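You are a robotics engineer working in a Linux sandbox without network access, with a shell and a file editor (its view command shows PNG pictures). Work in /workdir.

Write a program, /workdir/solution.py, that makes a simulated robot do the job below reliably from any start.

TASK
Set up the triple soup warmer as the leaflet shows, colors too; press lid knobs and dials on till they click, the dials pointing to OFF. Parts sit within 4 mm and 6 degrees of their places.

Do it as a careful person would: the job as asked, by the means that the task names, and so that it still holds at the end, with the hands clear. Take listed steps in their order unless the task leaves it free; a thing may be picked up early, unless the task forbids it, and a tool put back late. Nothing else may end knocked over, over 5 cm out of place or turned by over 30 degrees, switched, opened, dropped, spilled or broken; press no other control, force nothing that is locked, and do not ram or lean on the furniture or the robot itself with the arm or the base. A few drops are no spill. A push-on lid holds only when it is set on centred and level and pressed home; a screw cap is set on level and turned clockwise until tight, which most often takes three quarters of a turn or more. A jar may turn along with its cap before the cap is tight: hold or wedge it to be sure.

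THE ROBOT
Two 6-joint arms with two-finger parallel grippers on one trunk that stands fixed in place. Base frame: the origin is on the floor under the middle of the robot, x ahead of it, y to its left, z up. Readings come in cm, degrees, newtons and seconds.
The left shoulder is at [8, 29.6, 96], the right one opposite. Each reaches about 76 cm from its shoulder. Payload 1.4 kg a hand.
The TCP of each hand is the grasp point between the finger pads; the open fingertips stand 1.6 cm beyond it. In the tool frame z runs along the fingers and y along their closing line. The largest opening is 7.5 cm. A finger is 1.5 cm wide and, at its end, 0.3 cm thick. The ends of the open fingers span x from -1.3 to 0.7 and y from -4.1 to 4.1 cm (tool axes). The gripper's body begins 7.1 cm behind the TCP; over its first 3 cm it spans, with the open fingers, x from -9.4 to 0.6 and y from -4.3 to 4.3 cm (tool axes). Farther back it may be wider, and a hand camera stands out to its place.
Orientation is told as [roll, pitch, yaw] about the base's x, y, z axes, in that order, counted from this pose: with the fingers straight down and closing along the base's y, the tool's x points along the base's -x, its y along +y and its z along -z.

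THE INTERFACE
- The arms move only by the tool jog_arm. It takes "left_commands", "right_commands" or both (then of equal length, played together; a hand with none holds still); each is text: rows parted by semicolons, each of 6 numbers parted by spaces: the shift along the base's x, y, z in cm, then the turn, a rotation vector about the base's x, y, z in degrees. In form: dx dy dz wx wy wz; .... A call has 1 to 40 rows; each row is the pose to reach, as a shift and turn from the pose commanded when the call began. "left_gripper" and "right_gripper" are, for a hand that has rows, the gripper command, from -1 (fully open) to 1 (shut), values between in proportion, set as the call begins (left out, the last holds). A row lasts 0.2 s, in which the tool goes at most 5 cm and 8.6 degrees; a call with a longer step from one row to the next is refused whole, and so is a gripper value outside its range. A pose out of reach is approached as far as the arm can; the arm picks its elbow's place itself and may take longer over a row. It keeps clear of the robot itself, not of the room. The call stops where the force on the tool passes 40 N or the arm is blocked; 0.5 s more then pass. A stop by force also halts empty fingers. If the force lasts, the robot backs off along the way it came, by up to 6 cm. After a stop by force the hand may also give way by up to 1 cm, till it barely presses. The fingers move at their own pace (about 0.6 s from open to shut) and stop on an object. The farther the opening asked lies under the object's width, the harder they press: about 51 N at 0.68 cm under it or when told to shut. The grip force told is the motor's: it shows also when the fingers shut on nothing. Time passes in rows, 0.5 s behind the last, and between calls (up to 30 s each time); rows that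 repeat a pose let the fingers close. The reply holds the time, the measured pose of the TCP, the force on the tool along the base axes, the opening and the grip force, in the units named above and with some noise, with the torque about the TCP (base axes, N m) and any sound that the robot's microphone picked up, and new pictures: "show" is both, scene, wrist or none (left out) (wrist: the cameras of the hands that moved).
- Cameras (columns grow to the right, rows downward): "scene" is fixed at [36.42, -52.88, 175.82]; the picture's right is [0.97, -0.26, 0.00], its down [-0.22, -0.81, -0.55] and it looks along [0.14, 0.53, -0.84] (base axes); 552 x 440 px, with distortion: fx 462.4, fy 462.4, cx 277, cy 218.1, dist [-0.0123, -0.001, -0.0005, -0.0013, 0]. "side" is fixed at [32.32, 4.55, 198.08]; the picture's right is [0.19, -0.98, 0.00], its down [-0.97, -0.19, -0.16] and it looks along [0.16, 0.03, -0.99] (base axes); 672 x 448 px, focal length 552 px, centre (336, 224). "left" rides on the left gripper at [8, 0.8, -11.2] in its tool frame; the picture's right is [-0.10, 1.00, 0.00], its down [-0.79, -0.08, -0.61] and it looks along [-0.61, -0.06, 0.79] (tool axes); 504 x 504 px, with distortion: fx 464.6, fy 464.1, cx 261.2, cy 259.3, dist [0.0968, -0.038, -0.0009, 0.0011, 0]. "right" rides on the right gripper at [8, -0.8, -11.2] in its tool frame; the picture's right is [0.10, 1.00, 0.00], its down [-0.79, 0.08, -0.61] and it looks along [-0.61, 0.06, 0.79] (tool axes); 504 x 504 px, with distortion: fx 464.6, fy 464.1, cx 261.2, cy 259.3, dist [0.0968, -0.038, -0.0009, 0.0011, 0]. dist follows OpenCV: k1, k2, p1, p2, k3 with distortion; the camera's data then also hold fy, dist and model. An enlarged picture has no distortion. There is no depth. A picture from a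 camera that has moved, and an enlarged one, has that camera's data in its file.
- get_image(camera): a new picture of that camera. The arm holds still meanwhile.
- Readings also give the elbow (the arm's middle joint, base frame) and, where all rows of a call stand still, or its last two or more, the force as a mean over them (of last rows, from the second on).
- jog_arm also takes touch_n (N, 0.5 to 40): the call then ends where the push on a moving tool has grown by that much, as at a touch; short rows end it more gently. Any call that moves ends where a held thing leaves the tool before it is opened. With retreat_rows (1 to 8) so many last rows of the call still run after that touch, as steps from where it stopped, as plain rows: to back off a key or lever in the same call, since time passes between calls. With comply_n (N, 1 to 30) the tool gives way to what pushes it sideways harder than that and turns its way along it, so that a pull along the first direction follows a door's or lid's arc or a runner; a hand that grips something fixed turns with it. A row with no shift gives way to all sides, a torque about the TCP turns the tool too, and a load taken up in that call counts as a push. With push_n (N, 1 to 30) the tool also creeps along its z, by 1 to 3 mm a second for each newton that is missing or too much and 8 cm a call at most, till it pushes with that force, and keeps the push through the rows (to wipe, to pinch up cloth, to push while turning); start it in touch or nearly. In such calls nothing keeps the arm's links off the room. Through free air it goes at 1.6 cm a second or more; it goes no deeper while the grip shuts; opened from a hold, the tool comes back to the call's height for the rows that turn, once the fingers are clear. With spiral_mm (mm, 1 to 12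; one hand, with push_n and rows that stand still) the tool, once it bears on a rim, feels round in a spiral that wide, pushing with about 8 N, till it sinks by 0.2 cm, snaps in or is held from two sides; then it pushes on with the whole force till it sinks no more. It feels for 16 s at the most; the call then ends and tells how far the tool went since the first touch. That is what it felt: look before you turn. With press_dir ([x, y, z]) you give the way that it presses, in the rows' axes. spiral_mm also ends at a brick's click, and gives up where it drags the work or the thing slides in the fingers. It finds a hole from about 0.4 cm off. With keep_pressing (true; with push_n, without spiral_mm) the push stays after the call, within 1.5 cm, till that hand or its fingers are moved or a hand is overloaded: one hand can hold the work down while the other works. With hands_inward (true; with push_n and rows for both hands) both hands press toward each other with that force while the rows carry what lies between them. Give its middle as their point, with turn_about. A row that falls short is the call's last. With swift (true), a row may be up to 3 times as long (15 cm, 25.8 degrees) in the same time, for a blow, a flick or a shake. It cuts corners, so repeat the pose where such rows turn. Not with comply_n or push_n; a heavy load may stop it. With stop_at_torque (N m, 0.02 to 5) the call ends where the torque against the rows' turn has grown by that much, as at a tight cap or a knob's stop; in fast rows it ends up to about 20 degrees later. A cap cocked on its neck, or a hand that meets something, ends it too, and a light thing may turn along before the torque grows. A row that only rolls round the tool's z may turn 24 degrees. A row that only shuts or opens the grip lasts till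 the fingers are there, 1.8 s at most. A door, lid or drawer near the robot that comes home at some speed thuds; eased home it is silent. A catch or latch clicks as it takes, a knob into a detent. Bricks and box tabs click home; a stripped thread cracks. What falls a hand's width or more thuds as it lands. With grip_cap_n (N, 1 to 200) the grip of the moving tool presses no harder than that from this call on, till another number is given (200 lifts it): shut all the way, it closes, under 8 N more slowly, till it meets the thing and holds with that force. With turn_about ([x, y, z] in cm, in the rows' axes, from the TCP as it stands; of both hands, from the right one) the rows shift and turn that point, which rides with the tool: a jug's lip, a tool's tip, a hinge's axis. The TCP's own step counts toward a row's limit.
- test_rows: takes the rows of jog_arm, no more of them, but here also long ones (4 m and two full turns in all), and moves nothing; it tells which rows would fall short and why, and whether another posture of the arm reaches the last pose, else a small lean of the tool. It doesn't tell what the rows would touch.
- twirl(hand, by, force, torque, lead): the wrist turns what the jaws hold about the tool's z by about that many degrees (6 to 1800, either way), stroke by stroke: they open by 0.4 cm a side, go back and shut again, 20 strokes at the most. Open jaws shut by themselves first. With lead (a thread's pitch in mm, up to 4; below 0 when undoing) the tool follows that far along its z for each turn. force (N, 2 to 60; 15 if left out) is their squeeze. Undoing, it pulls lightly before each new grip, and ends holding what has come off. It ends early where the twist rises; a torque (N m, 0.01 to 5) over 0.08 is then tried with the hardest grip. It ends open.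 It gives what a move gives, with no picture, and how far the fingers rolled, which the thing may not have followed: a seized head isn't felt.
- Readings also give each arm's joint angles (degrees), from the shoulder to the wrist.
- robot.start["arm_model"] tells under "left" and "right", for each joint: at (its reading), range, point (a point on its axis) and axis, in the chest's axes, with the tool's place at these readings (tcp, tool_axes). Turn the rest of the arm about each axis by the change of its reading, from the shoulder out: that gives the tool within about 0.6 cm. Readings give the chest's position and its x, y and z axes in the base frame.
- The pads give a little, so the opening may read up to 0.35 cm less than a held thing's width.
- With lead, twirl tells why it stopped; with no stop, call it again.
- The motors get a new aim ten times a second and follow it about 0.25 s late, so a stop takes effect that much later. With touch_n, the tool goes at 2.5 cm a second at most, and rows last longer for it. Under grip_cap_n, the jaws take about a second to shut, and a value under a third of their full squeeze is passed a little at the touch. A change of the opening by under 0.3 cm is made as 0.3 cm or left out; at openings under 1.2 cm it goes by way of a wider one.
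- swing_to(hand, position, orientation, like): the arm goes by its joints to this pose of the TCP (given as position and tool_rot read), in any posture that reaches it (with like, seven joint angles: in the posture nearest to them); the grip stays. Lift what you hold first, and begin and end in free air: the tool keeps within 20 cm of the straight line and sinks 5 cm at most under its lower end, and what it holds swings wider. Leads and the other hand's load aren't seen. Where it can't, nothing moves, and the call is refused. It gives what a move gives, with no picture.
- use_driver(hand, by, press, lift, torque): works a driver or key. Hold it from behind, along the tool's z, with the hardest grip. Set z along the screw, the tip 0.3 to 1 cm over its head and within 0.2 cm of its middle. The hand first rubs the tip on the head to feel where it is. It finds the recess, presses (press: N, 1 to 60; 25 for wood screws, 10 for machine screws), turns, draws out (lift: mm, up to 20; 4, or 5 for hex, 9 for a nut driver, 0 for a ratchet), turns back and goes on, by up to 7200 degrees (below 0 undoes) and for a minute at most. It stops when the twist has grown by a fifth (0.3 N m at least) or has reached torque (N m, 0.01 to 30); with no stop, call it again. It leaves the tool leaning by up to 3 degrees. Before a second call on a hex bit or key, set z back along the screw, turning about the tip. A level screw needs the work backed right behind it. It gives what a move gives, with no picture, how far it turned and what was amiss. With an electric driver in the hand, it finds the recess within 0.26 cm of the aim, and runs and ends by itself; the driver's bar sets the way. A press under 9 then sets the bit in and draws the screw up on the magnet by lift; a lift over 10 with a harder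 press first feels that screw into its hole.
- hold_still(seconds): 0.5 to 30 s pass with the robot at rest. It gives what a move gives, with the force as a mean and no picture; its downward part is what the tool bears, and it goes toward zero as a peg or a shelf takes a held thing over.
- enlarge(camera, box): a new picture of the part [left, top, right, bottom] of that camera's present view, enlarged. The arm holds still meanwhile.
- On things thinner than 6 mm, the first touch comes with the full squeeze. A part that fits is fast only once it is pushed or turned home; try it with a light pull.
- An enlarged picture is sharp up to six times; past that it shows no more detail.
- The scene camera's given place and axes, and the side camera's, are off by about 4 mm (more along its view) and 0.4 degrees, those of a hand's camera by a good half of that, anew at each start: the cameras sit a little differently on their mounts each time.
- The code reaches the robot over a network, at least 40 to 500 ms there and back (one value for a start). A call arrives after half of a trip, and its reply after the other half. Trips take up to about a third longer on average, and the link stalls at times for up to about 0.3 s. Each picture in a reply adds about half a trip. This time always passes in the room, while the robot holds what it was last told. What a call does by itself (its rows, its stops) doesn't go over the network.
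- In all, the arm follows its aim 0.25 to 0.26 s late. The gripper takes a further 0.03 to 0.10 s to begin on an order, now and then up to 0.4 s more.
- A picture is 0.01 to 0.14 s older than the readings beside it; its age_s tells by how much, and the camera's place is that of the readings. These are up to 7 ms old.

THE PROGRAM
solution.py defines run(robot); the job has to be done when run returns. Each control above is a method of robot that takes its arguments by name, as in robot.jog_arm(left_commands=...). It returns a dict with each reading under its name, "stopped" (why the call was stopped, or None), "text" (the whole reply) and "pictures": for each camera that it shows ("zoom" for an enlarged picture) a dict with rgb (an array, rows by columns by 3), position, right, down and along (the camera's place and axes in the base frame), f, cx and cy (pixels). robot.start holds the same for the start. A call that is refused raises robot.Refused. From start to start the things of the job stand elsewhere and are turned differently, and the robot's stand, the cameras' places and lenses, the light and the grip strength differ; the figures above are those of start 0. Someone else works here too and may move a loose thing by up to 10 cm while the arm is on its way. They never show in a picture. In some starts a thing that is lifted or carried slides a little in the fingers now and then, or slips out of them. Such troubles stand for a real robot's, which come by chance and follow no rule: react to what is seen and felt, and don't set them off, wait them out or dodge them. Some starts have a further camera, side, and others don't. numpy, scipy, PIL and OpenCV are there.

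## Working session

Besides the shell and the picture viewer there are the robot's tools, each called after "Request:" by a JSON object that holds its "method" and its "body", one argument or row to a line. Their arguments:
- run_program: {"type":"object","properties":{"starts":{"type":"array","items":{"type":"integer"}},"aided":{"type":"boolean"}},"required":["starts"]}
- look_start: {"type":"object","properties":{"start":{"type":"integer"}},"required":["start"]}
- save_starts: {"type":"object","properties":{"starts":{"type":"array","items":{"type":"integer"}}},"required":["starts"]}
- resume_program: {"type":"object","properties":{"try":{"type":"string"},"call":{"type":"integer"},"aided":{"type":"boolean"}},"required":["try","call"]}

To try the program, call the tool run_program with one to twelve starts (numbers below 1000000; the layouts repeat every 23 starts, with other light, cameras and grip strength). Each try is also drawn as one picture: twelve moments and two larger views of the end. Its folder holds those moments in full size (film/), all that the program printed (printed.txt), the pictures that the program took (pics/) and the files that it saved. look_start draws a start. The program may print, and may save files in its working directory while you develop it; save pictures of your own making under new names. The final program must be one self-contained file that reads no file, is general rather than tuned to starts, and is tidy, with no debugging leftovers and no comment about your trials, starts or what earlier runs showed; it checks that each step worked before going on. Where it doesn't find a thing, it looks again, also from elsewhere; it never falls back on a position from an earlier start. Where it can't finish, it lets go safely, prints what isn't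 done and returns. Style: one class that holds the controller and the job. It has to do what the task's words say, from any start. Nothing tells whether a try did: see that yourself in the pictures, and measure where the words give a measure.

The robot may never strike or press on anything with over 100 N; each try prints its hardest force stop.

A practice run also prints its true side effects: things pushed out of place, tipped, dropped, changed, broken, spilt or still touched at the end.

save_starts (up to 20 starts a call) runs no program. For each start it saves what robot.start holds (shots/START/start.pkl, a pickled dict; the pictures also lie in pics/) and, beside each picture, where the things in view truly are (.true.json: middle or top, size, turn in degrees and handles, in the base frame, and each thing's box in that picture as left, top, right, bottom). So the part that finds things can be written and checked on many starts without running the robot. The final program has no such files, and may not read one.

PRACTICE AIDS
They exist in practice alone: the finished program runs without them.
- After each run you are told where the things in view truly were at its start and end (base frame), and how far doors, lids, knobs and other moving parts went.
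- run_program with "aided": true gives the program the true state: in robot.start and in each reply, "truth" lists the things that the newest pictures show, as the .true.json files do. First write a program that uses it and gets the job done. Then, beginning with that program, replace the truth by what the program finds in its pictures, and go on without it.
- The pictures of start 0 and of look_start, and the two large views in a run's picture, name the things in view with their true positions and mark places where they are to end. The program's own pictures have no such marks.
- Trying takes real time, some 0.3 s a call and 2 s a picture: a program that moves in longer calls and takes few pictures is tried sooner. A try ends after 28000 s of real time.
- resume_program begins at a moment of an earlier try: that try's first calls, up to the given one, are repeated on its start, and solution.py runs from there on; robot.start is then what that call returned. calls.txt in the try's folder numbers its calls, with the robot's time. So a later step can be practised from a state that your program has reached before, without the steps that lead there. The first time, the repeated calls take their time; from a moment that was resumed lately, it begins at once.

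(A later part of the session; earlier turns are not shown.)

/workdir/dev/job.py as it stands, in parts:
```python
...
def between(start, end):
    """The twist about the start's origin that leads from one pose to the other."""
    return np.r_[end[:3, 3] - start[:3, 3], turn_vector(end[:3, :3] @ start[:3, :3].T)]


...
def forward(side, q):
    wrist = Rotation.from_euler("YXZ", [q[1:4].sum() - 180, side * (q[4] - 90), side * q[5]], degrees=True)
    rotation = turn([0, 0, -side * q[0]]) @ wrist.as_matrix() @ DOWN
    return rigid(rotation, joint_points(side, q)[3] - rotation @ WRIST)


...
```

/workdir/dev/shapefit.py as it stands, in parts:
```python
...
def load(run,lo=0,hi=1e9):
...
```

View /workdir/runs/023_start16/film.png

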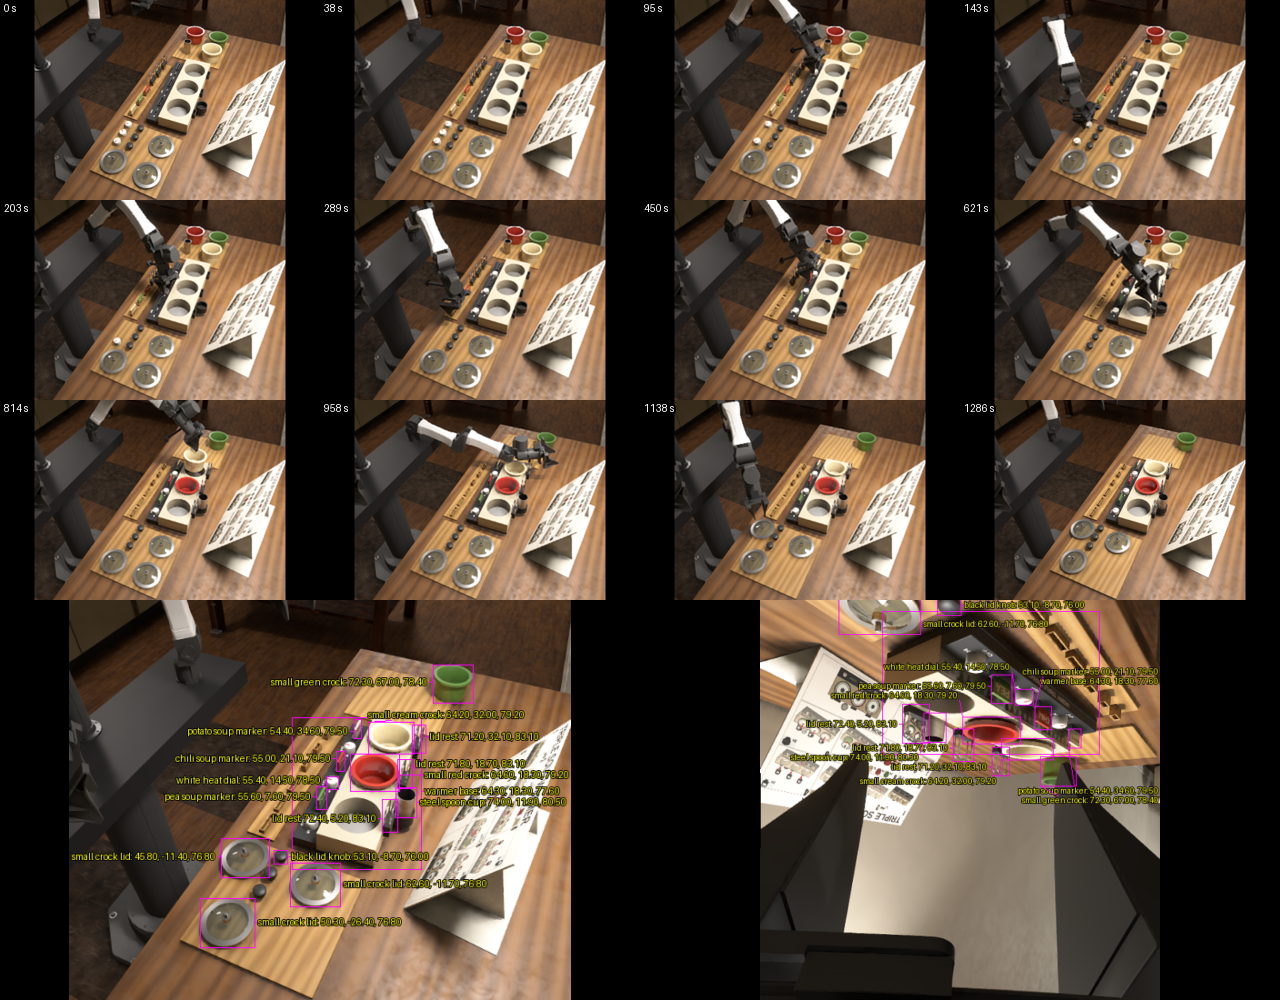

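```bash
cd /workdir && cat > dev/t_mv.py <<'E'
import sys,glob,pickle;sys.path.insert(0,'/workdir/dev')
from job import *
np.set_printoptions(precision=1,suppress=True,linewidth=220,formatter={'float':lambda v:'%6.1f'%v})
for m in pickle.load(open(glob.glob('runs/%s/moves.pkl'%sys.argv[1])[0],'rb')):
    if int(sys.argv[2])<=m['n']<=int(sys.argv[3]):
        a=m['aims'][-1];e=between(forward(m['side'],m['q']),forward(m['side'],a))
        print('%3d %2d %-9s'%(m['n'],m['side'],m['who'][:9]),'q',m['q'],'aim-q',a-m['q'],'cart',e,'F',m['F'])
E
python3 dev/t_mv.py 023_start21 33 47; echo; python3 dev/t_mv.py 023_start16 389 411; echo;  python3 dev/t_mv.py 023_start18 56 70; echo;  python3 dev/t_mv.py 023_start12 96 104
```

```text
 33  1 move_stra q [  20.8   41.0   93.4   10.0   97.2   13.6] aim-q [   0.1    0.9    0.2   -0.4    0.5    0.2] cart [  -0.2    0.1   -0.8    0.5    0.5    0.4] F [   0.4    1.2    0.2]
 34  1 push      q [  21.0   41.7   93.6   10.3   96.7   13.5] aim-q [  -0.2    5.6    3.6    9.3   -0.3   -0.2] cart [  -7.6    3.0   -7.1    6.4   17.4   -0.1] F [   1.9   -1.5   12.8]
 35  1 push      q [  20.9   41.2   93.5    9.7   97.1   13.6] aim-q [  -0.1    8.2    5.0   13.5   -1.0   -0.3] cart [ -11.2    4.1   -9.7    8.8   25.3   -0.5] F [  -1.0    0.2    2.8]
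 36  1 push      q [  21.0   41.5   93.5    9.6   97.1   13.5] aim-q [  -0.2   10.4    6.7   17.8   -1.3   -0.3] cart [ -15.0    5.5  -11.3   11.3   33.1   -0.5] F [  -2.7    1.2    6.2]
 37  1 push      q [  20.8   41.4   93.6    9.6   97.0   13.4] aim-q [  -0.0    0.2   -0.1    0.5    0.2    0.1] cart [  -0.1    0.2   -0.2    0.3    0.5    0.2] F [  -2.7    1.2    3.3]
 38  1 set_grip  q [  20.8   41.8   93.4    9.9   96.9   13.4] aim-q [  -0.1   -0.2    0.1    0.2    0.3    0.1] cart [  -0.0    0.2    0.1    0.2   -0.0    0.3] F [  -3.2    1.8    3.1]
 39  1 rise      q [  20.7   40.2   92.0   15.4   96.9   13.3] aim-q [  -0.1   -2.8   -1.1   -0.2    0.3   -0.4] cart [   1.3   -0.3    3.0   -1.0   -3.9   -0.0] F [   0.2   -0.5   -0.5]
 40  1 rise      q [  20.6   39.0   90.2   21.1   96.8   13.0] aim-q [  -0.2   -2.9   -1.1   -0.2    0.4   -0.2] cart [   1.3   -0.2    3.1   -1.1   -4.1    0.2] F [  -0.2   -0.4   -0.3]
 41  1 travel    q [  48.7   59.0   60.4   37.2  106.3   42.2] aim-q [   0.1   -0.6    0.3   -1.2    2.5   -0.0] cart [   0.8    0.1    0.6    0.4   -2.7    0.9] F [   0.3   -0.5    0.9]
 42  1 rise      q [  48.5   57.5   60.0   40.8  105.1   42.1] aim-q [  -0.1   -2.0   -2.8    1.4    1.5   -0.4] cart [   1.2   -0.6    3.2   -1.5   -3.3    0.3] F [  -0.1   -0.5   -0.9]
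 43  1 travel    q [ -34.2   -7.7  102.6   63.6   59.4  -58.7] aim-q [  -0.6    0.3   -3.2    1.5   -3.1    0.9] cart [   0.6   -0.3    1.7   -2.1   -2.6    0.1] F [   1.0    0.6    0.4]
 44 -1 rise      q [ -16.8  -18.8  105.0   71.5   49.1  -56.4] aim-q [   0.0   -0.0   -0.2   -0.2   -0.3    0.2] cart [   0.1    0.1    0.2    0.2   -0.5    0.0] F [  -0.5    0.1   -0.8]
 45  1 travel    q [  20.2   49.8   71.3   38.3   95.4   21.0] aim-q [   0.0   -0.6   -0.6   -0.6    1.7    0.2] cart [   0.8    0.2    0.8    0.8   -2.2    0.7] F [   0.0    0.3    0.9]
 46  1 rise      q [  20.0   49.3   69.3   43.1   94.9   20.7] aim-q [   0.0   -2.7   -1.8    0.6    0.8   -0.2] cart [   1.2   -0.2    3.2   -0.6   -3.9    0.1] F [   0.9   -0.1   -1.5]
 47  1 travel    q [  48.7   58.6   60.8   36.9  106.3   42.5] aim-q [   0.1   -0.0   -0.6   -0.6    2.5   -0.3] cart [   0.8    0.0    0.6    0.7   -2.6    0.6] F [   0.3    0.2    1.7]

389  1 travel    q [ -28.1   62.9   57.1   -6.8   84.7   -3.9] aim-q [   0.7    0.5   -0.2   -2.0    0.7   -0.4] cart [   0.7   -0.3    0.3    1.4   -1.2   -0.2] F [  -0.4    0.2    0.9]
391  1 steer     q [ -28.1   63.0   56.9   -5.2   85.1   -4.1] aim-q [   0.7    0.5   -0.7   -1.1    1.3   -0.2] cart [   0.6   -0.2    0.4    1.2   -0.9    0.4] F [  -2.8   -1.3   -0.1]
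392  1 move_stra q [ -27.9   65.2   58.0   -9.8   84.8   -4.2] aim-q [   0.8    0.3    0.8   -3.0    0.6   -0.4] cart [   0.6   -0.5    0.1    1.4   -1.4   -0.4] F [  -0.2    0.7    1.2]
394  1 steer     q [ -28.0   65.7   58.1   -8.4   84.8   -4.2] aim-q [   0.9    0.1   -0.5   -1.2    0.6   -0.4] cart [   0.8   -0.6    0.6    1.3   -1.2   -0.5] F [  -1.6   -0.1    0.2]
395  1 set_grip  q [ -28.1   65.7   58.1   -8.4   84.9   -4.4] aim-q [   1.0    0.1   -0.4   -1.1    0.6   -0.2] cart [   0.9   -0.7    0.6    1.1   -1.1   -0.6] F [  -1.7   -0.3   -0.3]
396  1 rise      q [ -28.1   64.4   58.4   -5.3   84.9   -4.1] aim-q [   0.8   -3.6   -3.4   -4.4    0.5   -0.4] cart [   2.7    0.5    8.5    5.8   -9.9   -0.4] F [  -1.9   -1.6    2.0]
397  1 rise      q [ -27.6   62.0   56.8   -0.4   85.0   -3.2] aim-q [   0.2   -3.1   -2.3   -4.4    0.5   -0.8] cart [   1.9    1.0    7.1    5.5   -8.4   -0.0] F [  -0.7    0.4   -2.0]
398  1 travel    q [ -27.3   63.6   54.4   -7.7   85.1   -3.7] aim-q [  -0.2   -1.1    1.5   -2.5    0.1   -0.8] cart [  -0.0    0.4    1.0    1.7   -1.5    0.0] F [  -1.2    0.6   -2.6]
399  1 move_stra q [ -27.1   68.4   53.5  -16.5   84.9   -3.0] aim-q [   0.2   -1.1    1.4   -2.6    0.3   -0.1] cart [   0.2   -0.0    1.2    1.2   -2.0    0.1] F [   0.1    0.0   -2.4]
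400  1 set_grip  q [ -27.0   68.5   53.2  -19.4   85.0   -3.1] aim-q [   0.1   -1.2    1.7    0.3    0.3    0.0] cart [  -0.3   -0.3   -0.0   -0.3    0.8    0.1] F [  -1.1   -0.1    0.2]
401  1 rise      q [ -26.8   66.5   46.5  -17.1   84.9   -3.3] aim-q [   0.4   -3.2    3.0    2.3    0.8    0.2] cart [  -0.7   -0.6    0.6   -1.0    1.8    0.4] F [   0.3   -0.6   -0.9]
402  1 travel    q [ -36.4   -5.9   93.8   65.0   52.9  -62.4] aim-q [   1.3   -2.0    4.2   -0.5    3.2    0.4] cart [  -1.2   -0.6   -1.6    1.1    3.2    0.4] F [   0.0    0.2    0.4]
406  1 travel    q [ -27.7   75.8   35.3   -9.7   78.8   -6.4] aim-q [   0.3   -0.4    2.5    1.7    1.0    0.5] cart [  -0.6   -0.5   -2.2   -2.0    3.3    0.7] F [  -5.2   -3.1    0.4]
407  1 rise      q [ -27.5   75.7   25.8   -9.8   79.1   -6.2] aim-q [   0.3   -3.9    8.7   -1.2    0.6    0.1] cart [  -0.6   -0.6   -1.9   -1.8    3.2    0.3] F [  -5.2   -2.9   -0.5]
408  1 travel    q [ -27.8   75.8   33.8   -8.2   78.8   -6.5] aim-q [  -0.1   -2.4    5.2    0.9   -0.1   -0.3] cart [  -1.0   -0.4   -1.6   -1.5    3.4   -0.1] F [   2.8    0.5    0.0]
409  1 rise      q [ -27.3   75.3   25.0   -8.7   79.1   -6.4] aim-q [   0.1   -3.4    8.0   -0.8    0.4   -0.1] cart [  -0.7   -0.3   -2.0   -1.6    3.4    0.3] F [  -5.0   -2.4    0.6]
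411  1 travel    q [ -25.1   68.9   68.7  -49.4   78.2  -17.9] aim-q [  81.4    4.2  -25.2   47.3   25.1   24.7] cart [ -23.2  -86.2   -3.8  -12.5   30.1  -49.9] F [   1.3    0.7    0.9]

 58 -1 move_stra q [  46.5   64.9   56.5    7.5  107.1   15.6] aim-q [   0.2    1.3    1.2   -1.9   -0.4    0.3] cart [  -0.4    0.0   -1.8   -0.0    0.7    0.3] F [  -1.0   -1.3    3.0]
 59 -1 push      q [  46.4   64.9   58.3    5.4  107.1   15.5] aim-q [   0.0    2.1    0.1    4.1   -0.4   -0.0] cart [  -1.5   -1.4   -3.4   -4.4    4.6    0.4] F [   2.3    3.2    1.5]
 60 -1 push      q [  46.4   65.1   58.6    4.4  107.2   15.5] aim-q [   0.0    8.2    3.6   16.5   -2.3   -0.1] cart [  -8.2   -7.7  -13.7  -19.3   20.7    1.5] F [  -3.6   -3.6    3.9]
 61 -1 push      q [  46.7   65.7   57.3    5.9  107.6   15.5] aim-q [  -0.2   10.3    6.6   20.4   -3.6   -0.1] cart [ -11.6  -11.1  -17.1  -25.0   27.8    1.8] F [  -4.0   -5.6   -0.8]
 62 -1 push      q [  46.6   66.1   56.3    7.1  107.5   15.7] aim-q [  -0.2   -0.1    1.3   -0.6   -0.4   -0.2] cart [  -0.2   -0.4   -0.7   -0.4    0.6    0.3] F [  -1.8   -1.5    1.9]
 63 -1 set_grip  q [  46.5   66.4   55.8    8.3  107.3   15.8] aim-q [  -0.1   -0.4    1.8   -1.8   -0.3   -0.3] cart [  -0.1   -0.1   -0.3    0.2   -0.2    0.3] F [  -2.8   -1.8    1.5]
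 64 -1 rise      q [  46.5   65.9   52.8   14.8  106.7   15.7] aim-q [  -0.1   -3.1    0.9   -2.0    0.4   -0.2] cart [   0.8    0.5    3.4    2.8   -3.2   -0.3] F [   0.1   -0.7   -0.3]
 65 -1 rise      q [  46.4   65.7   48.2   22.2  106.4   15.7] aim-q [  -0.0   -3.1    1.6   -2.5    0.5   -0.2] cart [   0.7    0.5    2.9    2.6   -3.1   -0.2] F [  -0.6   -0.2   -1.7]
 66 -1 travel    q [   9.3   32.0  112.5   18.0   61.3  -58.1] aim-q [  -1.1   -0.4   -0.8    0.5   -3.0    0.7] cart [   0.4    0.1    0.8    3.0    0.2   -0.8] F [   0.0    0.5    1.1]
 67 -1 rise      q [  10.0   29.3  111.5   22.8   62.9  -58.3] aim-q [  -0.9   -2.2   -1.5    1.3   -1.9    0.4] cart [   1.0    0.1    2.2    2.3   -1.9   -0.6] F [  -0.1   -0.8   -1.1]
 68 -1 travel    q [ -16.3  -24.0  116.5   63.9   51.4  -57.5] aim-q [  -1.1    0.3   -2.6    0.9   -2.9    1.2] cart [   0.4    0.2    1.6    2.7   -1.5   -0.7] F [   1.3   -0.3    1.3]
 69  1 travel    q [  17.1   51.0   69.2   39.9   93.5   10.2] aim-q [   0.7    0.1    1.3   -1.5    0.9    0.4] cart [  -0.2   -0.3   -0.6    0.6   -0.3   -0.0] F [  -0.6    1.6   -1.3]

 96 -1 push      q [  36.7   56.0   64.5   26.0  102.9   27.4] aim-q [  -0.1   -0.5    0.6    0.2   -0.1    0.2] cart [  -0.2   -0.2    0.1   -0.0    0.4   -0.3] F [  -0.6   -1.9    1.8]
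 97 -1 set_grip  q [  36.6   56.4   64.5   26.6  102.1   27.3] aim-q [  -0.1   -0.8    0.6   -0.4    0.7    0.3] cart [   0.2   -0.2    0.6    0.1   -0.8   -0.7] F [  -3.4   -3.2    1.7]
 98 -1 rise      q [  36.6   55.8   61.3   32.6  101.7   27.4] aim-q [  -0.1   -3.0   -0.0   -0.9    0.7    0.0] cart [   1.0    0.4    3.1    1.8   -3.5   -0.5] F [  -2.2   -1.3   -0.2]
101 -1 travel    q [ -16.7  -26.4  117.2   60.7   50.9  -56.5] aim-q [  -1.8    1.2   -3.3    1.3   -3.8   -0.3] cart [   0.6    0.1    1.7    2.7   -1.9    0.3] F [   1.1   -0.4    0.7]
102  1 rise      q [ -34.6   -3.5   89.7   72.0   57.4  -57.8] aim-q [  -0.1    0.3   -0.8    1.2   -0.4   -0.3] cart [  -0.2   -0.2    0.2   -0.6    0.4   -0.2] F [  -0.7   -1.4   -1.7]
103  1 travel    q [  32.7   35.9   95.2   26.5  103.5   33.2] aim-q [   0.4    0.3    1.1   -0.9    0.6    0.4] cart [  -0.4    0.0   -0.6    0.5    0.0    0.1] F [   0.7    0.0    0.1]
```

```bash
cd /workdir && cat > dev/t_blk.py <<'E'
import sys,glob,pickle,re;sys.path.insert(0,'/workdir/dev')
from job import *
np.set_printoptions(precision=1,suppress=True,linewidth=220,formatter={'float':lambda v:'%5.1f'%v})
rows=[]
for d in sorted(glob.glob('runs/02[23]*')):
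    txt=open(d+('/log.txt' if '023' in d else '/printed.txt')).read()
    blk={int(a):int(b) for a,b in re.findall(r'TEXT (\d+) stopped in row (\d+) .*blocked',txt)};snap={int(a) for a in re.findall(r'TEXT (\d+) heard: snap',txt)}
    T={int(l.split()[0]):float(l.split()[1]) for l in open(d+'/calls.txt')}
    for m in pickle.load(open(d+'/moves.pkl','rb')):
        n=m['n']
        if n in blk or (m['who']=='push' and np.abs(m['aims'][-1]-m['q']).max()>6):
            k=min(blk.get(n,99),len(m['aims']))-1;a=m['aims'][k];e=between(forward(m['side'],m['q']),forward(m['side'],a))
            rows.append((n in blk,np.linalg.norm(e[:3]),'%s %3d %-6s %-6s row %2d/%2d dt %.1f %s lead %s cart %.1f %.1f q %s'%(d[-7:],n,m['who'][:6],m['load'],k+1,len(m['aims']),T[n]-T[n-1],'S' if n in snap else ' ',a-m['q'],np.linalg.norm(e[:3]),np.linalg.norm(e[3:]),m['q'][1:4])))
for b in (True,False):
    r=sorted([x for x in rows if x[0]==b],key=lambda x:x[1]);print('BLOCKED' if b else 'free',len(r))
    for x in (r[:10]+r[10::9] if b else r[::9]+r[-4:]): print(x[2])
E
python3 dev/t_blk.py
```

```text
BLOCKED 75
start21 383 rise   crock  row  6/ 6 dt 2.5   lead [  0.2  -3.5  -1.3  -4.2   0.1  -0.9] cart 6.7 9.2 q [ 59.2  57.9   5.9]
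start16 397 rise   crock  row  6/ 6 dt 2.7   lead [  0.2  -3.1  -2.3  -4.4   0.5  -0.8] cart 7.4 10.0 q [ 62.0  56.8  -0.4]
start21 382 rise   crock  row  5/ 5 dt 2.4   lead [  0.6  -4.7  -0.5  -7.2  -0.1   0.3] cart 8.8 12.4 q [ 62.0  59.1   1.7]
start16 396 rise   crock  row  5/ 5 dt 2.6   lead [  0.8  -3.6  -3.4  -4.4   0.5  -0.4] cart 9.0 11.4 q [ 64.4  58.4  -5.3]
start22 453 push   knob   row  7/ 7 dt 2.7 S lead [  0.1   6.0   4.6  10.2  -0.1   0.5] cart 12.3 20.8 q [ 49.1  63.0  28.3]
start10 469 push   knob   row  7/ 7 dt 2.6   lead [  0.2   6.5   3.7  11.7   0.3  -0.2] cart 12.7 21.9 q [ 45.7  69.8  22.7]
_start7 491 push   knob   row  7/ 7 dt 2.9 S lead [  0.1   6.2   4.5  10.8   0.2   0.1] cart 12.8 21.5 q [ 48.6  65.4  25.0]
_start9  79 push   dial   row  7/ 7 dt 2.8 S lead [ -0.1   7.2   3.2  10.2  -2.9  -0.2] cart 12.8 20.9 q [ 59.7  61.3  25.2]
_start9 476 push   knob   row  6/ 6 dt 2.6 S lead [  0.6   5.6   6.2   9.6   0.6   0.2] cart 12.8 21.4 q [ 48.5  66.2  27.3]
start13 469 push   knob   row  6/ 6 dt 2.4   lead [  0.2   5.8   5.8  10.1  -0.8   0.4] cart 12.9 21.6 q [ 50.6  63.1  28.9]
_start4 442 push   knob   row  8/ 8 dt 2.8 S lead [  0.3   6.0   5.4  10.3   0.2  -0.0] cart 12.9 21.6 q [ 47.7  67.7  24.8]
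start18 1975 push   knob   row  6/ 6 dt 2.5 S lead [  0.4   5.2   6.8  10.1   0.2  -0.2] cart 13.6 22.1 q [ 49.0  69.4  19.5]
_start4 470 push   knob   row  6/ 6 dt 2.4 S lead [ -0.2   6.7   4.3  12.7  -0.4  -0.1] cart 14.1 23.7 q [ 46.6  73.5  14.2]
start22  35 push   dial   row  4/ 4 dt 2.1 S lead [ -0.1   8.2   4.8  13.3  -0.5  -0.0] cart 15.1 26.3 q [ 42.8  91.5  10.9]
_start5 465 push   knob   row  8/ 8 dt 2.8 S lead [ -0.3   7.0   4.9  13.4  -0.1  -0.1] cart 15.7 25.3 q [ 55.4  60.2  15.8]
start19  80 push   dial   row  4/ 4 dt 2.0 S lead [ -0.1   9.2   4.9  12.3  -2.6  -0.4] cart 16.1 26.6 q [ 58.6  59.9  30.8]
start10 470 push   knob   row  9/ 9 dt 3.0 S lead [  0.0   8.3   6.0  15.7   0.4  -0.3] cart 17.1 30.0 q [ 46.4  69.0  23.1]
start18  61 push   dial   row 11/11 dt 3.0 S lead [ -0.2  10.3   6.6  20.4  -3.6  -0.1] cart 23.4 37.5 q [ 65.7  57.3   5.9]
free 70
start18 1367 push   rest   row 23/23 dt 5.5   lead [  0.6  -1.7   6.1  -1.0  -0.2  -0.1] cart 2.8 3.5 q [ 66.1  48.1  12.6]
start10  63 push   dial   row  6/ 6 dt 1.9   lead [ -0.3   5.1   3.2   6.0   0.4  -0.1] cart 8.6 14.3 q [ 46.3  84.2  22.4]
start11  35 push   dial   row  6/ 6 dt 1.7   lead [  0.1   5.4   3.4   7.3   0.2  -0.1] cart 9.5 16.1 q [ 40.4  97.3  12.6]
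start16  39 push   dial   row  6/ 6 dt 2.2   lead [  0.1   5.2   3.6   9.5   0.8   0.1] cart 10.5 18.4 q [ 34.7 106.9   2.1]
_start7  35 push   dial   row  6/ 6 dt 2.1   lead [ -0.0   5.7   3.3   9.8  -0.0  -0.0] cart 10.9 18.8 q [ 40.7  96.9   7.4]
start20  60 push   dial   row  4/ 4 dt 1.6 S lead [ -0.0   7.4   3.9   7.7   2.9   0.1] cart 11.3 19.3 q [ 44.9  87.0  25.9]
_start3  62 push   dial   row  4/ 4 dt 1.6 S lead [ -0.4   6.8   4.4   8.5   1.5  -0.1] cart 11.7 19.8 q [ 46.1  85.3  22.5]
_start5  38 push   dial   row  4/ 4 dt 1.4 S lead [  0.1   7.8   4.2   8.8  -0.7   0.2] cart 12.4 20.8 q [ 46.7  85.2  21.9]
start16  72 push   dial   row  4/ 4 dt 1.9   lead [ -0.2   8.1   1.0  15.1   1.7   0.5] cart 12.5 24.3 q [ 43.6  91.6  14.2]
start18  38 push   dial   row  4/ 4 dt 1.6 S lead [  0.2   7.5   4.4   9.6   0.7   0.3] cart 12.6 21.5 q [ 41.4  97.5  12.3]
start12  34 push   dial   row  4/ 4 dt 1.6 S lead [  0.1   7.1   4.6  10.4   0.4  -0.0] cart 12.6 22.1 q [ 41.3  94.0  15.6]
_start8  37 push   dial   row  4/ 4 dt 1.7 S lead [ -0.1   7.5   4.0  11.3   0.5  -0.1] cart 12.9 22.8 q [ 40.1  99.2   9.5]
```

```bash
cd /workdir && wc -l src/*.py && cat src/e_motion.py
```

```text
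  246 src/a_geometry.py
  163 src/b_kit.py
  248 src/c_helpers.py
  306 src/d_estimate.py
  171 src/e_motion.py
  473 src/f_job.py
 1607 total

    # ------------------------------------------------------------ moving

    def joints(self, arm, poses):
        """The joint readings at which the hand truly has these poses."""
        back = at(8, 30 * arm.side, 96) @ inverse(arm.base.pose)
        flanges = back @ poses @ inverse(arm.bend.pose @ arm.hand.pose)
        return joints_for(arm.side, flanges, JOINT_RANGE[0, 2] - 1 + arm.flange.learnt[2]) - arm.flange.learnt

    def hand_at(self, arm, q):
        flange = at(-8, -30 * arm.side, -96) @ forward(arm.side, q + arm.flange.learnt)
        return arm.base.pose @ flange @ arm.bend.pose @ arm.hand.pose

    def send(self, arm, aims, may_stop=False, **options):
        """Plays commanded joint angles as rows, and notes snaps and a part that leaves the fingers."""
        steps = []
        for start, end in zip([arm.aim, *aims], aims):
            far = between(forward(arm.side, start), forward(arm.side, end))
            count = int(max(np.linalg.norm(far[:3]) / 4.7, np.linalg.norm(far[3:]) / 8)) + 1
            steps += list(np.linspace(start, end, count + 1)[1:])
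        for first in range(0, len(steps), 40):
            origin, batch = forward(arm.side, arm.aim), steps[first:first + 40]
            rows = ";".join(" ".join(f"{v:.4f}" for v in between(origin, forward(arm.side, aim))) for aim in batch)
            reply = self.robot.jog_arm(**{arm.name + "_commands": rows}, **options)
            self.take_reading(arm, reply)
            arm.aim = arm.q if reply["stopped"] else batch[-1]
            self.snaps += "snap" in reply["text"]
            part = arm.load
            if part and arm.gap < HANDLING[part.kind].width - 0.7:
                self.hang(part, None)
                arm.load, part.lost = None, True
                raise RuntimeError(f"the {part.name} slipped out of the fingers")
            if reply["stopped"]:
                if may_stop:
                    return
                raise RuntimeError(reply["stopped"])

    def ease_aim(self, arm, *aims):
        """Takes the joints' aims gently through these, with no regard to where the arm is."""
        rows = []
        for start, end in zip([arm.aim, *aims], aims):
            rows += list(np.linspace(start, end, int(np.abs(end - start).sum() / 5) + 2)[1:])
        self.send(arm, rows + rows[-1:], may_stop=True)

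    def holding_lead(self, arm, q):
        """How far the aims must lie beyond the joints to bear the arm's and the load's weight."""
        return arm.sag + (lead_for(arm.side, q, HANDLING[arm.load.kind].weight * UP) if arm.load else 0)

    def glide(self, arm, legs, speed=1.0, free=True, **options):
        """Follows legs of joint angles, easing each in and out and leading the joints through their friction."""
        aims, q, lead, way = [], arm.q, arm.aim - arm.q, np.zeros(6)
        for leg in legs:
            leg = np.vstack([q, leg])
            poses = [forward(arm.side, point) for point in leg]
            moves = np.array([between(a, b) for a, b in zip(poses, poses[1:])])
            rows = np.max([np.linalg.norm(moves[:, :3], axis=1) / 4, np.linalg.norm(moves[:, 3:], axis=1) / 6.8,
                           np.abs(np.diff(leg, axis=0)).max(1) / 10], axis=0)
            length = np.r_[0, np.cumsum(rows + 1e-6)]
            share = np.linspace(0, 1, int(1.5 * length[-1] / speed) + 3)
            track = np.array([np.interp(share ** 2 * (3 - 2 * share) * length[-1], length, joint) for joint in leg.T]).T
            for i, point in enumerate(track):
                ahead = track[min(i + 2, len(track) - 1)] - track[max(i - 1, 0)]
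                way = np.where(np.abs(ahead) > 0.02, np.sign(ahead), way)
                middle = self.holding_lead(arm, point)
                change = np.where(way == 0, np.clip(lead - middle, -FRICTION / 2, FRICTION / 2), way * FRICTION) + middle - lead
                lead = lead + change * min(0.7 if i == 0 else 1, 1.3 / (np.abs(change[:3]).max() + 1e-6),
                                           2.5 / (np.abs(change[3:]).max() + 1e-6))
                aims.append(point + lead)
            q = leg[-1]
        self.send(arm, aims + aims[-1:], **options)
        if free:
            if np.linalg.norm(between(arm.read, forward(arm.side, q)) / ([2] * 3 + [5] * 3)) > 1:
                raise RuntimeError(f"the {arm.name} hand fell short of its goal")
            arm.sag = np.clip(arm.sag + 0.2 * np.abs(way) * (q - arm.q), -2.5, 2.5)

    def set_grip(self, arm, gap):
        self.send(arm, [arm.aim], **{arm.name + "_gripper": float(np.clip(1 - gap / 3.75, -1, 1))})

    def within_reach(self, arm, pose, pivot):
        """The pose, tipped about the pivot by a few degrees where the joints need that."""
        for angle in (0, 1, 2, 3, 4, 5, 6, 8):
            tipped = screw(np.r_[0, 0, 0, -angle * pose[:3, 1]], pivot) @ pose
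            if joint_room(self.joints(arm, tipped)) > 0:
                return tipped
        raise RuntimeError(f"the {arm.name} hand can't reach that far")

    def move_straight(self, arm, pose, speed=0.6, free=True):
        poses = straight_line(self.world(arm.hand), pose)
        q = self.joints(arm, poses)
        q += np.sign(q[-1] - arm.q) * BACKLASH * (np.abs(q[-1] - arm.q) > 0.2)
        self.glide(arm, [np.clip(q, *(JOINT_RANGE + [[-1], [1]]))], speed, free)

    def steer(self, arm, pose, point, tolerance, tries=4):
        """Small corrections until a point that rides with the hand is where this pose puts it; returns the miss."""
        weights, leeway = np.array([1, 1, 0.5, 0.035, 0.035, 0.03]), np.array([0, 0, 0.12, 0.6, 0.6, 0.6])
        for done in range(tries + 1):
            hand = self.world(arm.hand)
            error = between(hand @ at(*point), pose @ at(*point))
            error -= np.clip(error, -leeway, leeway)
            if done == tries or np.linalg.norm(weights * error) < tolerance * (1 + 0.25 * done):
                return np.linalg.norm(error[:2])
            moves = weights[:, None] * (lever(hand[:3, :3] @ point) @ joint_twists(arm.side, arm.q))
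            damping = np.diag(np.array([0.1, 0.12, 0.08, 0.01, 0.01, 0.005]) ** 2)
            step = np.linalg.solve(moves.T @ moves + damping, moves.T @ (weights * error))
            step = np.where(np.abs(step) < 0.06, 0, step + np.sign(step) * BACKLASH + arm.slack)
            self.glide(arm, [np.clip(arm.q + step, *(JOINT_RANGE + [[-1], [1]]))])

    def push(self, arm, pose, forces):
        """Leans toward a pose with each of these further forces in turn."""
        q = self.joints(arm, pose)
        self.ease_aim(arm, *[q + self.holding_lead(arm, q) + lead_for(arm.side, q, force) for force in forces])

    # ------------------------------------------------------------ planning ways

    def obstacles(self, without=None):
        """Solids to keep clear of: the things, the table, the leaflet and the room's right side."""
        solids = [s for thing in self.present() if thing is not without for s in placed(thing.shape.bulk, self.world(thing))]
        if "warmer" in self.boards:
            solids += placed([LEAFLET_SPACE], self.world(self.boards["warmer"]))
        return solids + ROOM

    def finger_cloud(self, gap):
        return np.vstack([finger.cloud + (0, side * gap / 2, 0) for finger, side in zip(FINGERS, (1, -1))])

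    def raised(self, arm, q, height):
        """Joint angles that take the hand up to a height: straight while they can, then by the shoulder."""
        path, pose = [q], self.hand_at(arm, q)
        while pose[2, 3] < height - 0.3:
            above = self.joints(arm, at(z=1) @ pose)
            if joint_room(above) < min(4, joint_room(q)):
                above = q - [0, 1.2, 0, 0, 0, 0]
            q, pose = above, self.hand_at(arm, above)
            path.append(q)

    def travel(self, arm, pose, gap=None):
        """Goes up, across and down to a pose, by the lowest way that keeps clear."""
        goal = self.joints(arm, pose)
        solids = self.obstacles(arm.load) + [s for other in self.arms if other is not arm for s in self.arm_solids(other)]
        cloud = np.vstack([arm.cloud, self.finger_cloud(max(arm.gap, gap or 0))]
                          + ([carry(arm.load.pose, arm.load.shape.cloud)] if arm.load else []))
        lowest, ways = min(pose[2, 3], self.world(arm.hand)[2, 3]), []
        ends = gaps(solids, np.array([self.hand_at(arm, arm.q), pose]), cloud).min(0)
        for height in lowest + np.arange(0, 26, 2.5):
            up, down = self.raised(arm, arm.q, height), self.raised(arm, goal, height)[::-1]
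            count = int(np.abs(down[0] - up[-1]).max() / 1.5) + 2
            across = np.linspace(up[-1], down[0], count)
            poses = np.array([self.hand_at(arm, q) for q in np.vstack([up, across, down])])
            near = [np.linalg.norm(poses[:, :2, 3] - poses[i, :2, 3], axis=1) for i in (0, -1)]
            needed = np.min([np.full(len(poses), 2.2)] + [end - 0.3 + 0.6 * far for end, far in zip(ends, near)], axis=0)
            spare = (gaps(solids, poses, cloud).min(0) - needed).min()
            ways.append((spare, [leg[1:] for leg in (up, across, down) if len(leg) > 1]))
            if spare > 0:
                break
        spare, legs = max(ways, key=lambda way: way[0])
        if spare < -1.2:
            raise RuntimeError(f"there is no clear way for the {arm.name} hand")
        options = {} if gap is None else {arm.name + "_gripper": float(1 - gap / 3.75)}
        self.glide(arm, legs, 0.8 if arm.load else 1.0, **options)

    def rise(self, arm, height):
        self.glide(arm, [self.raised(arm, arm.q, self.world(arm.hand)[2, 3] + height)[1:]], 0.5)

    def park(self, *arms):
        for arm in arms:
            pose = rigid(pointing(*PARKS[arm.name][1]), PARKS[arm.name][0])
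            if np.linalg.norm(self.world(arm.hand)[:3, 3] - pose[:3, 3]) > 4:
                self.travel(arm, pose, 7.5)

    def make_room_for(self, arm):
        self.park(*(other for other in self.arms if other is not arm))
```

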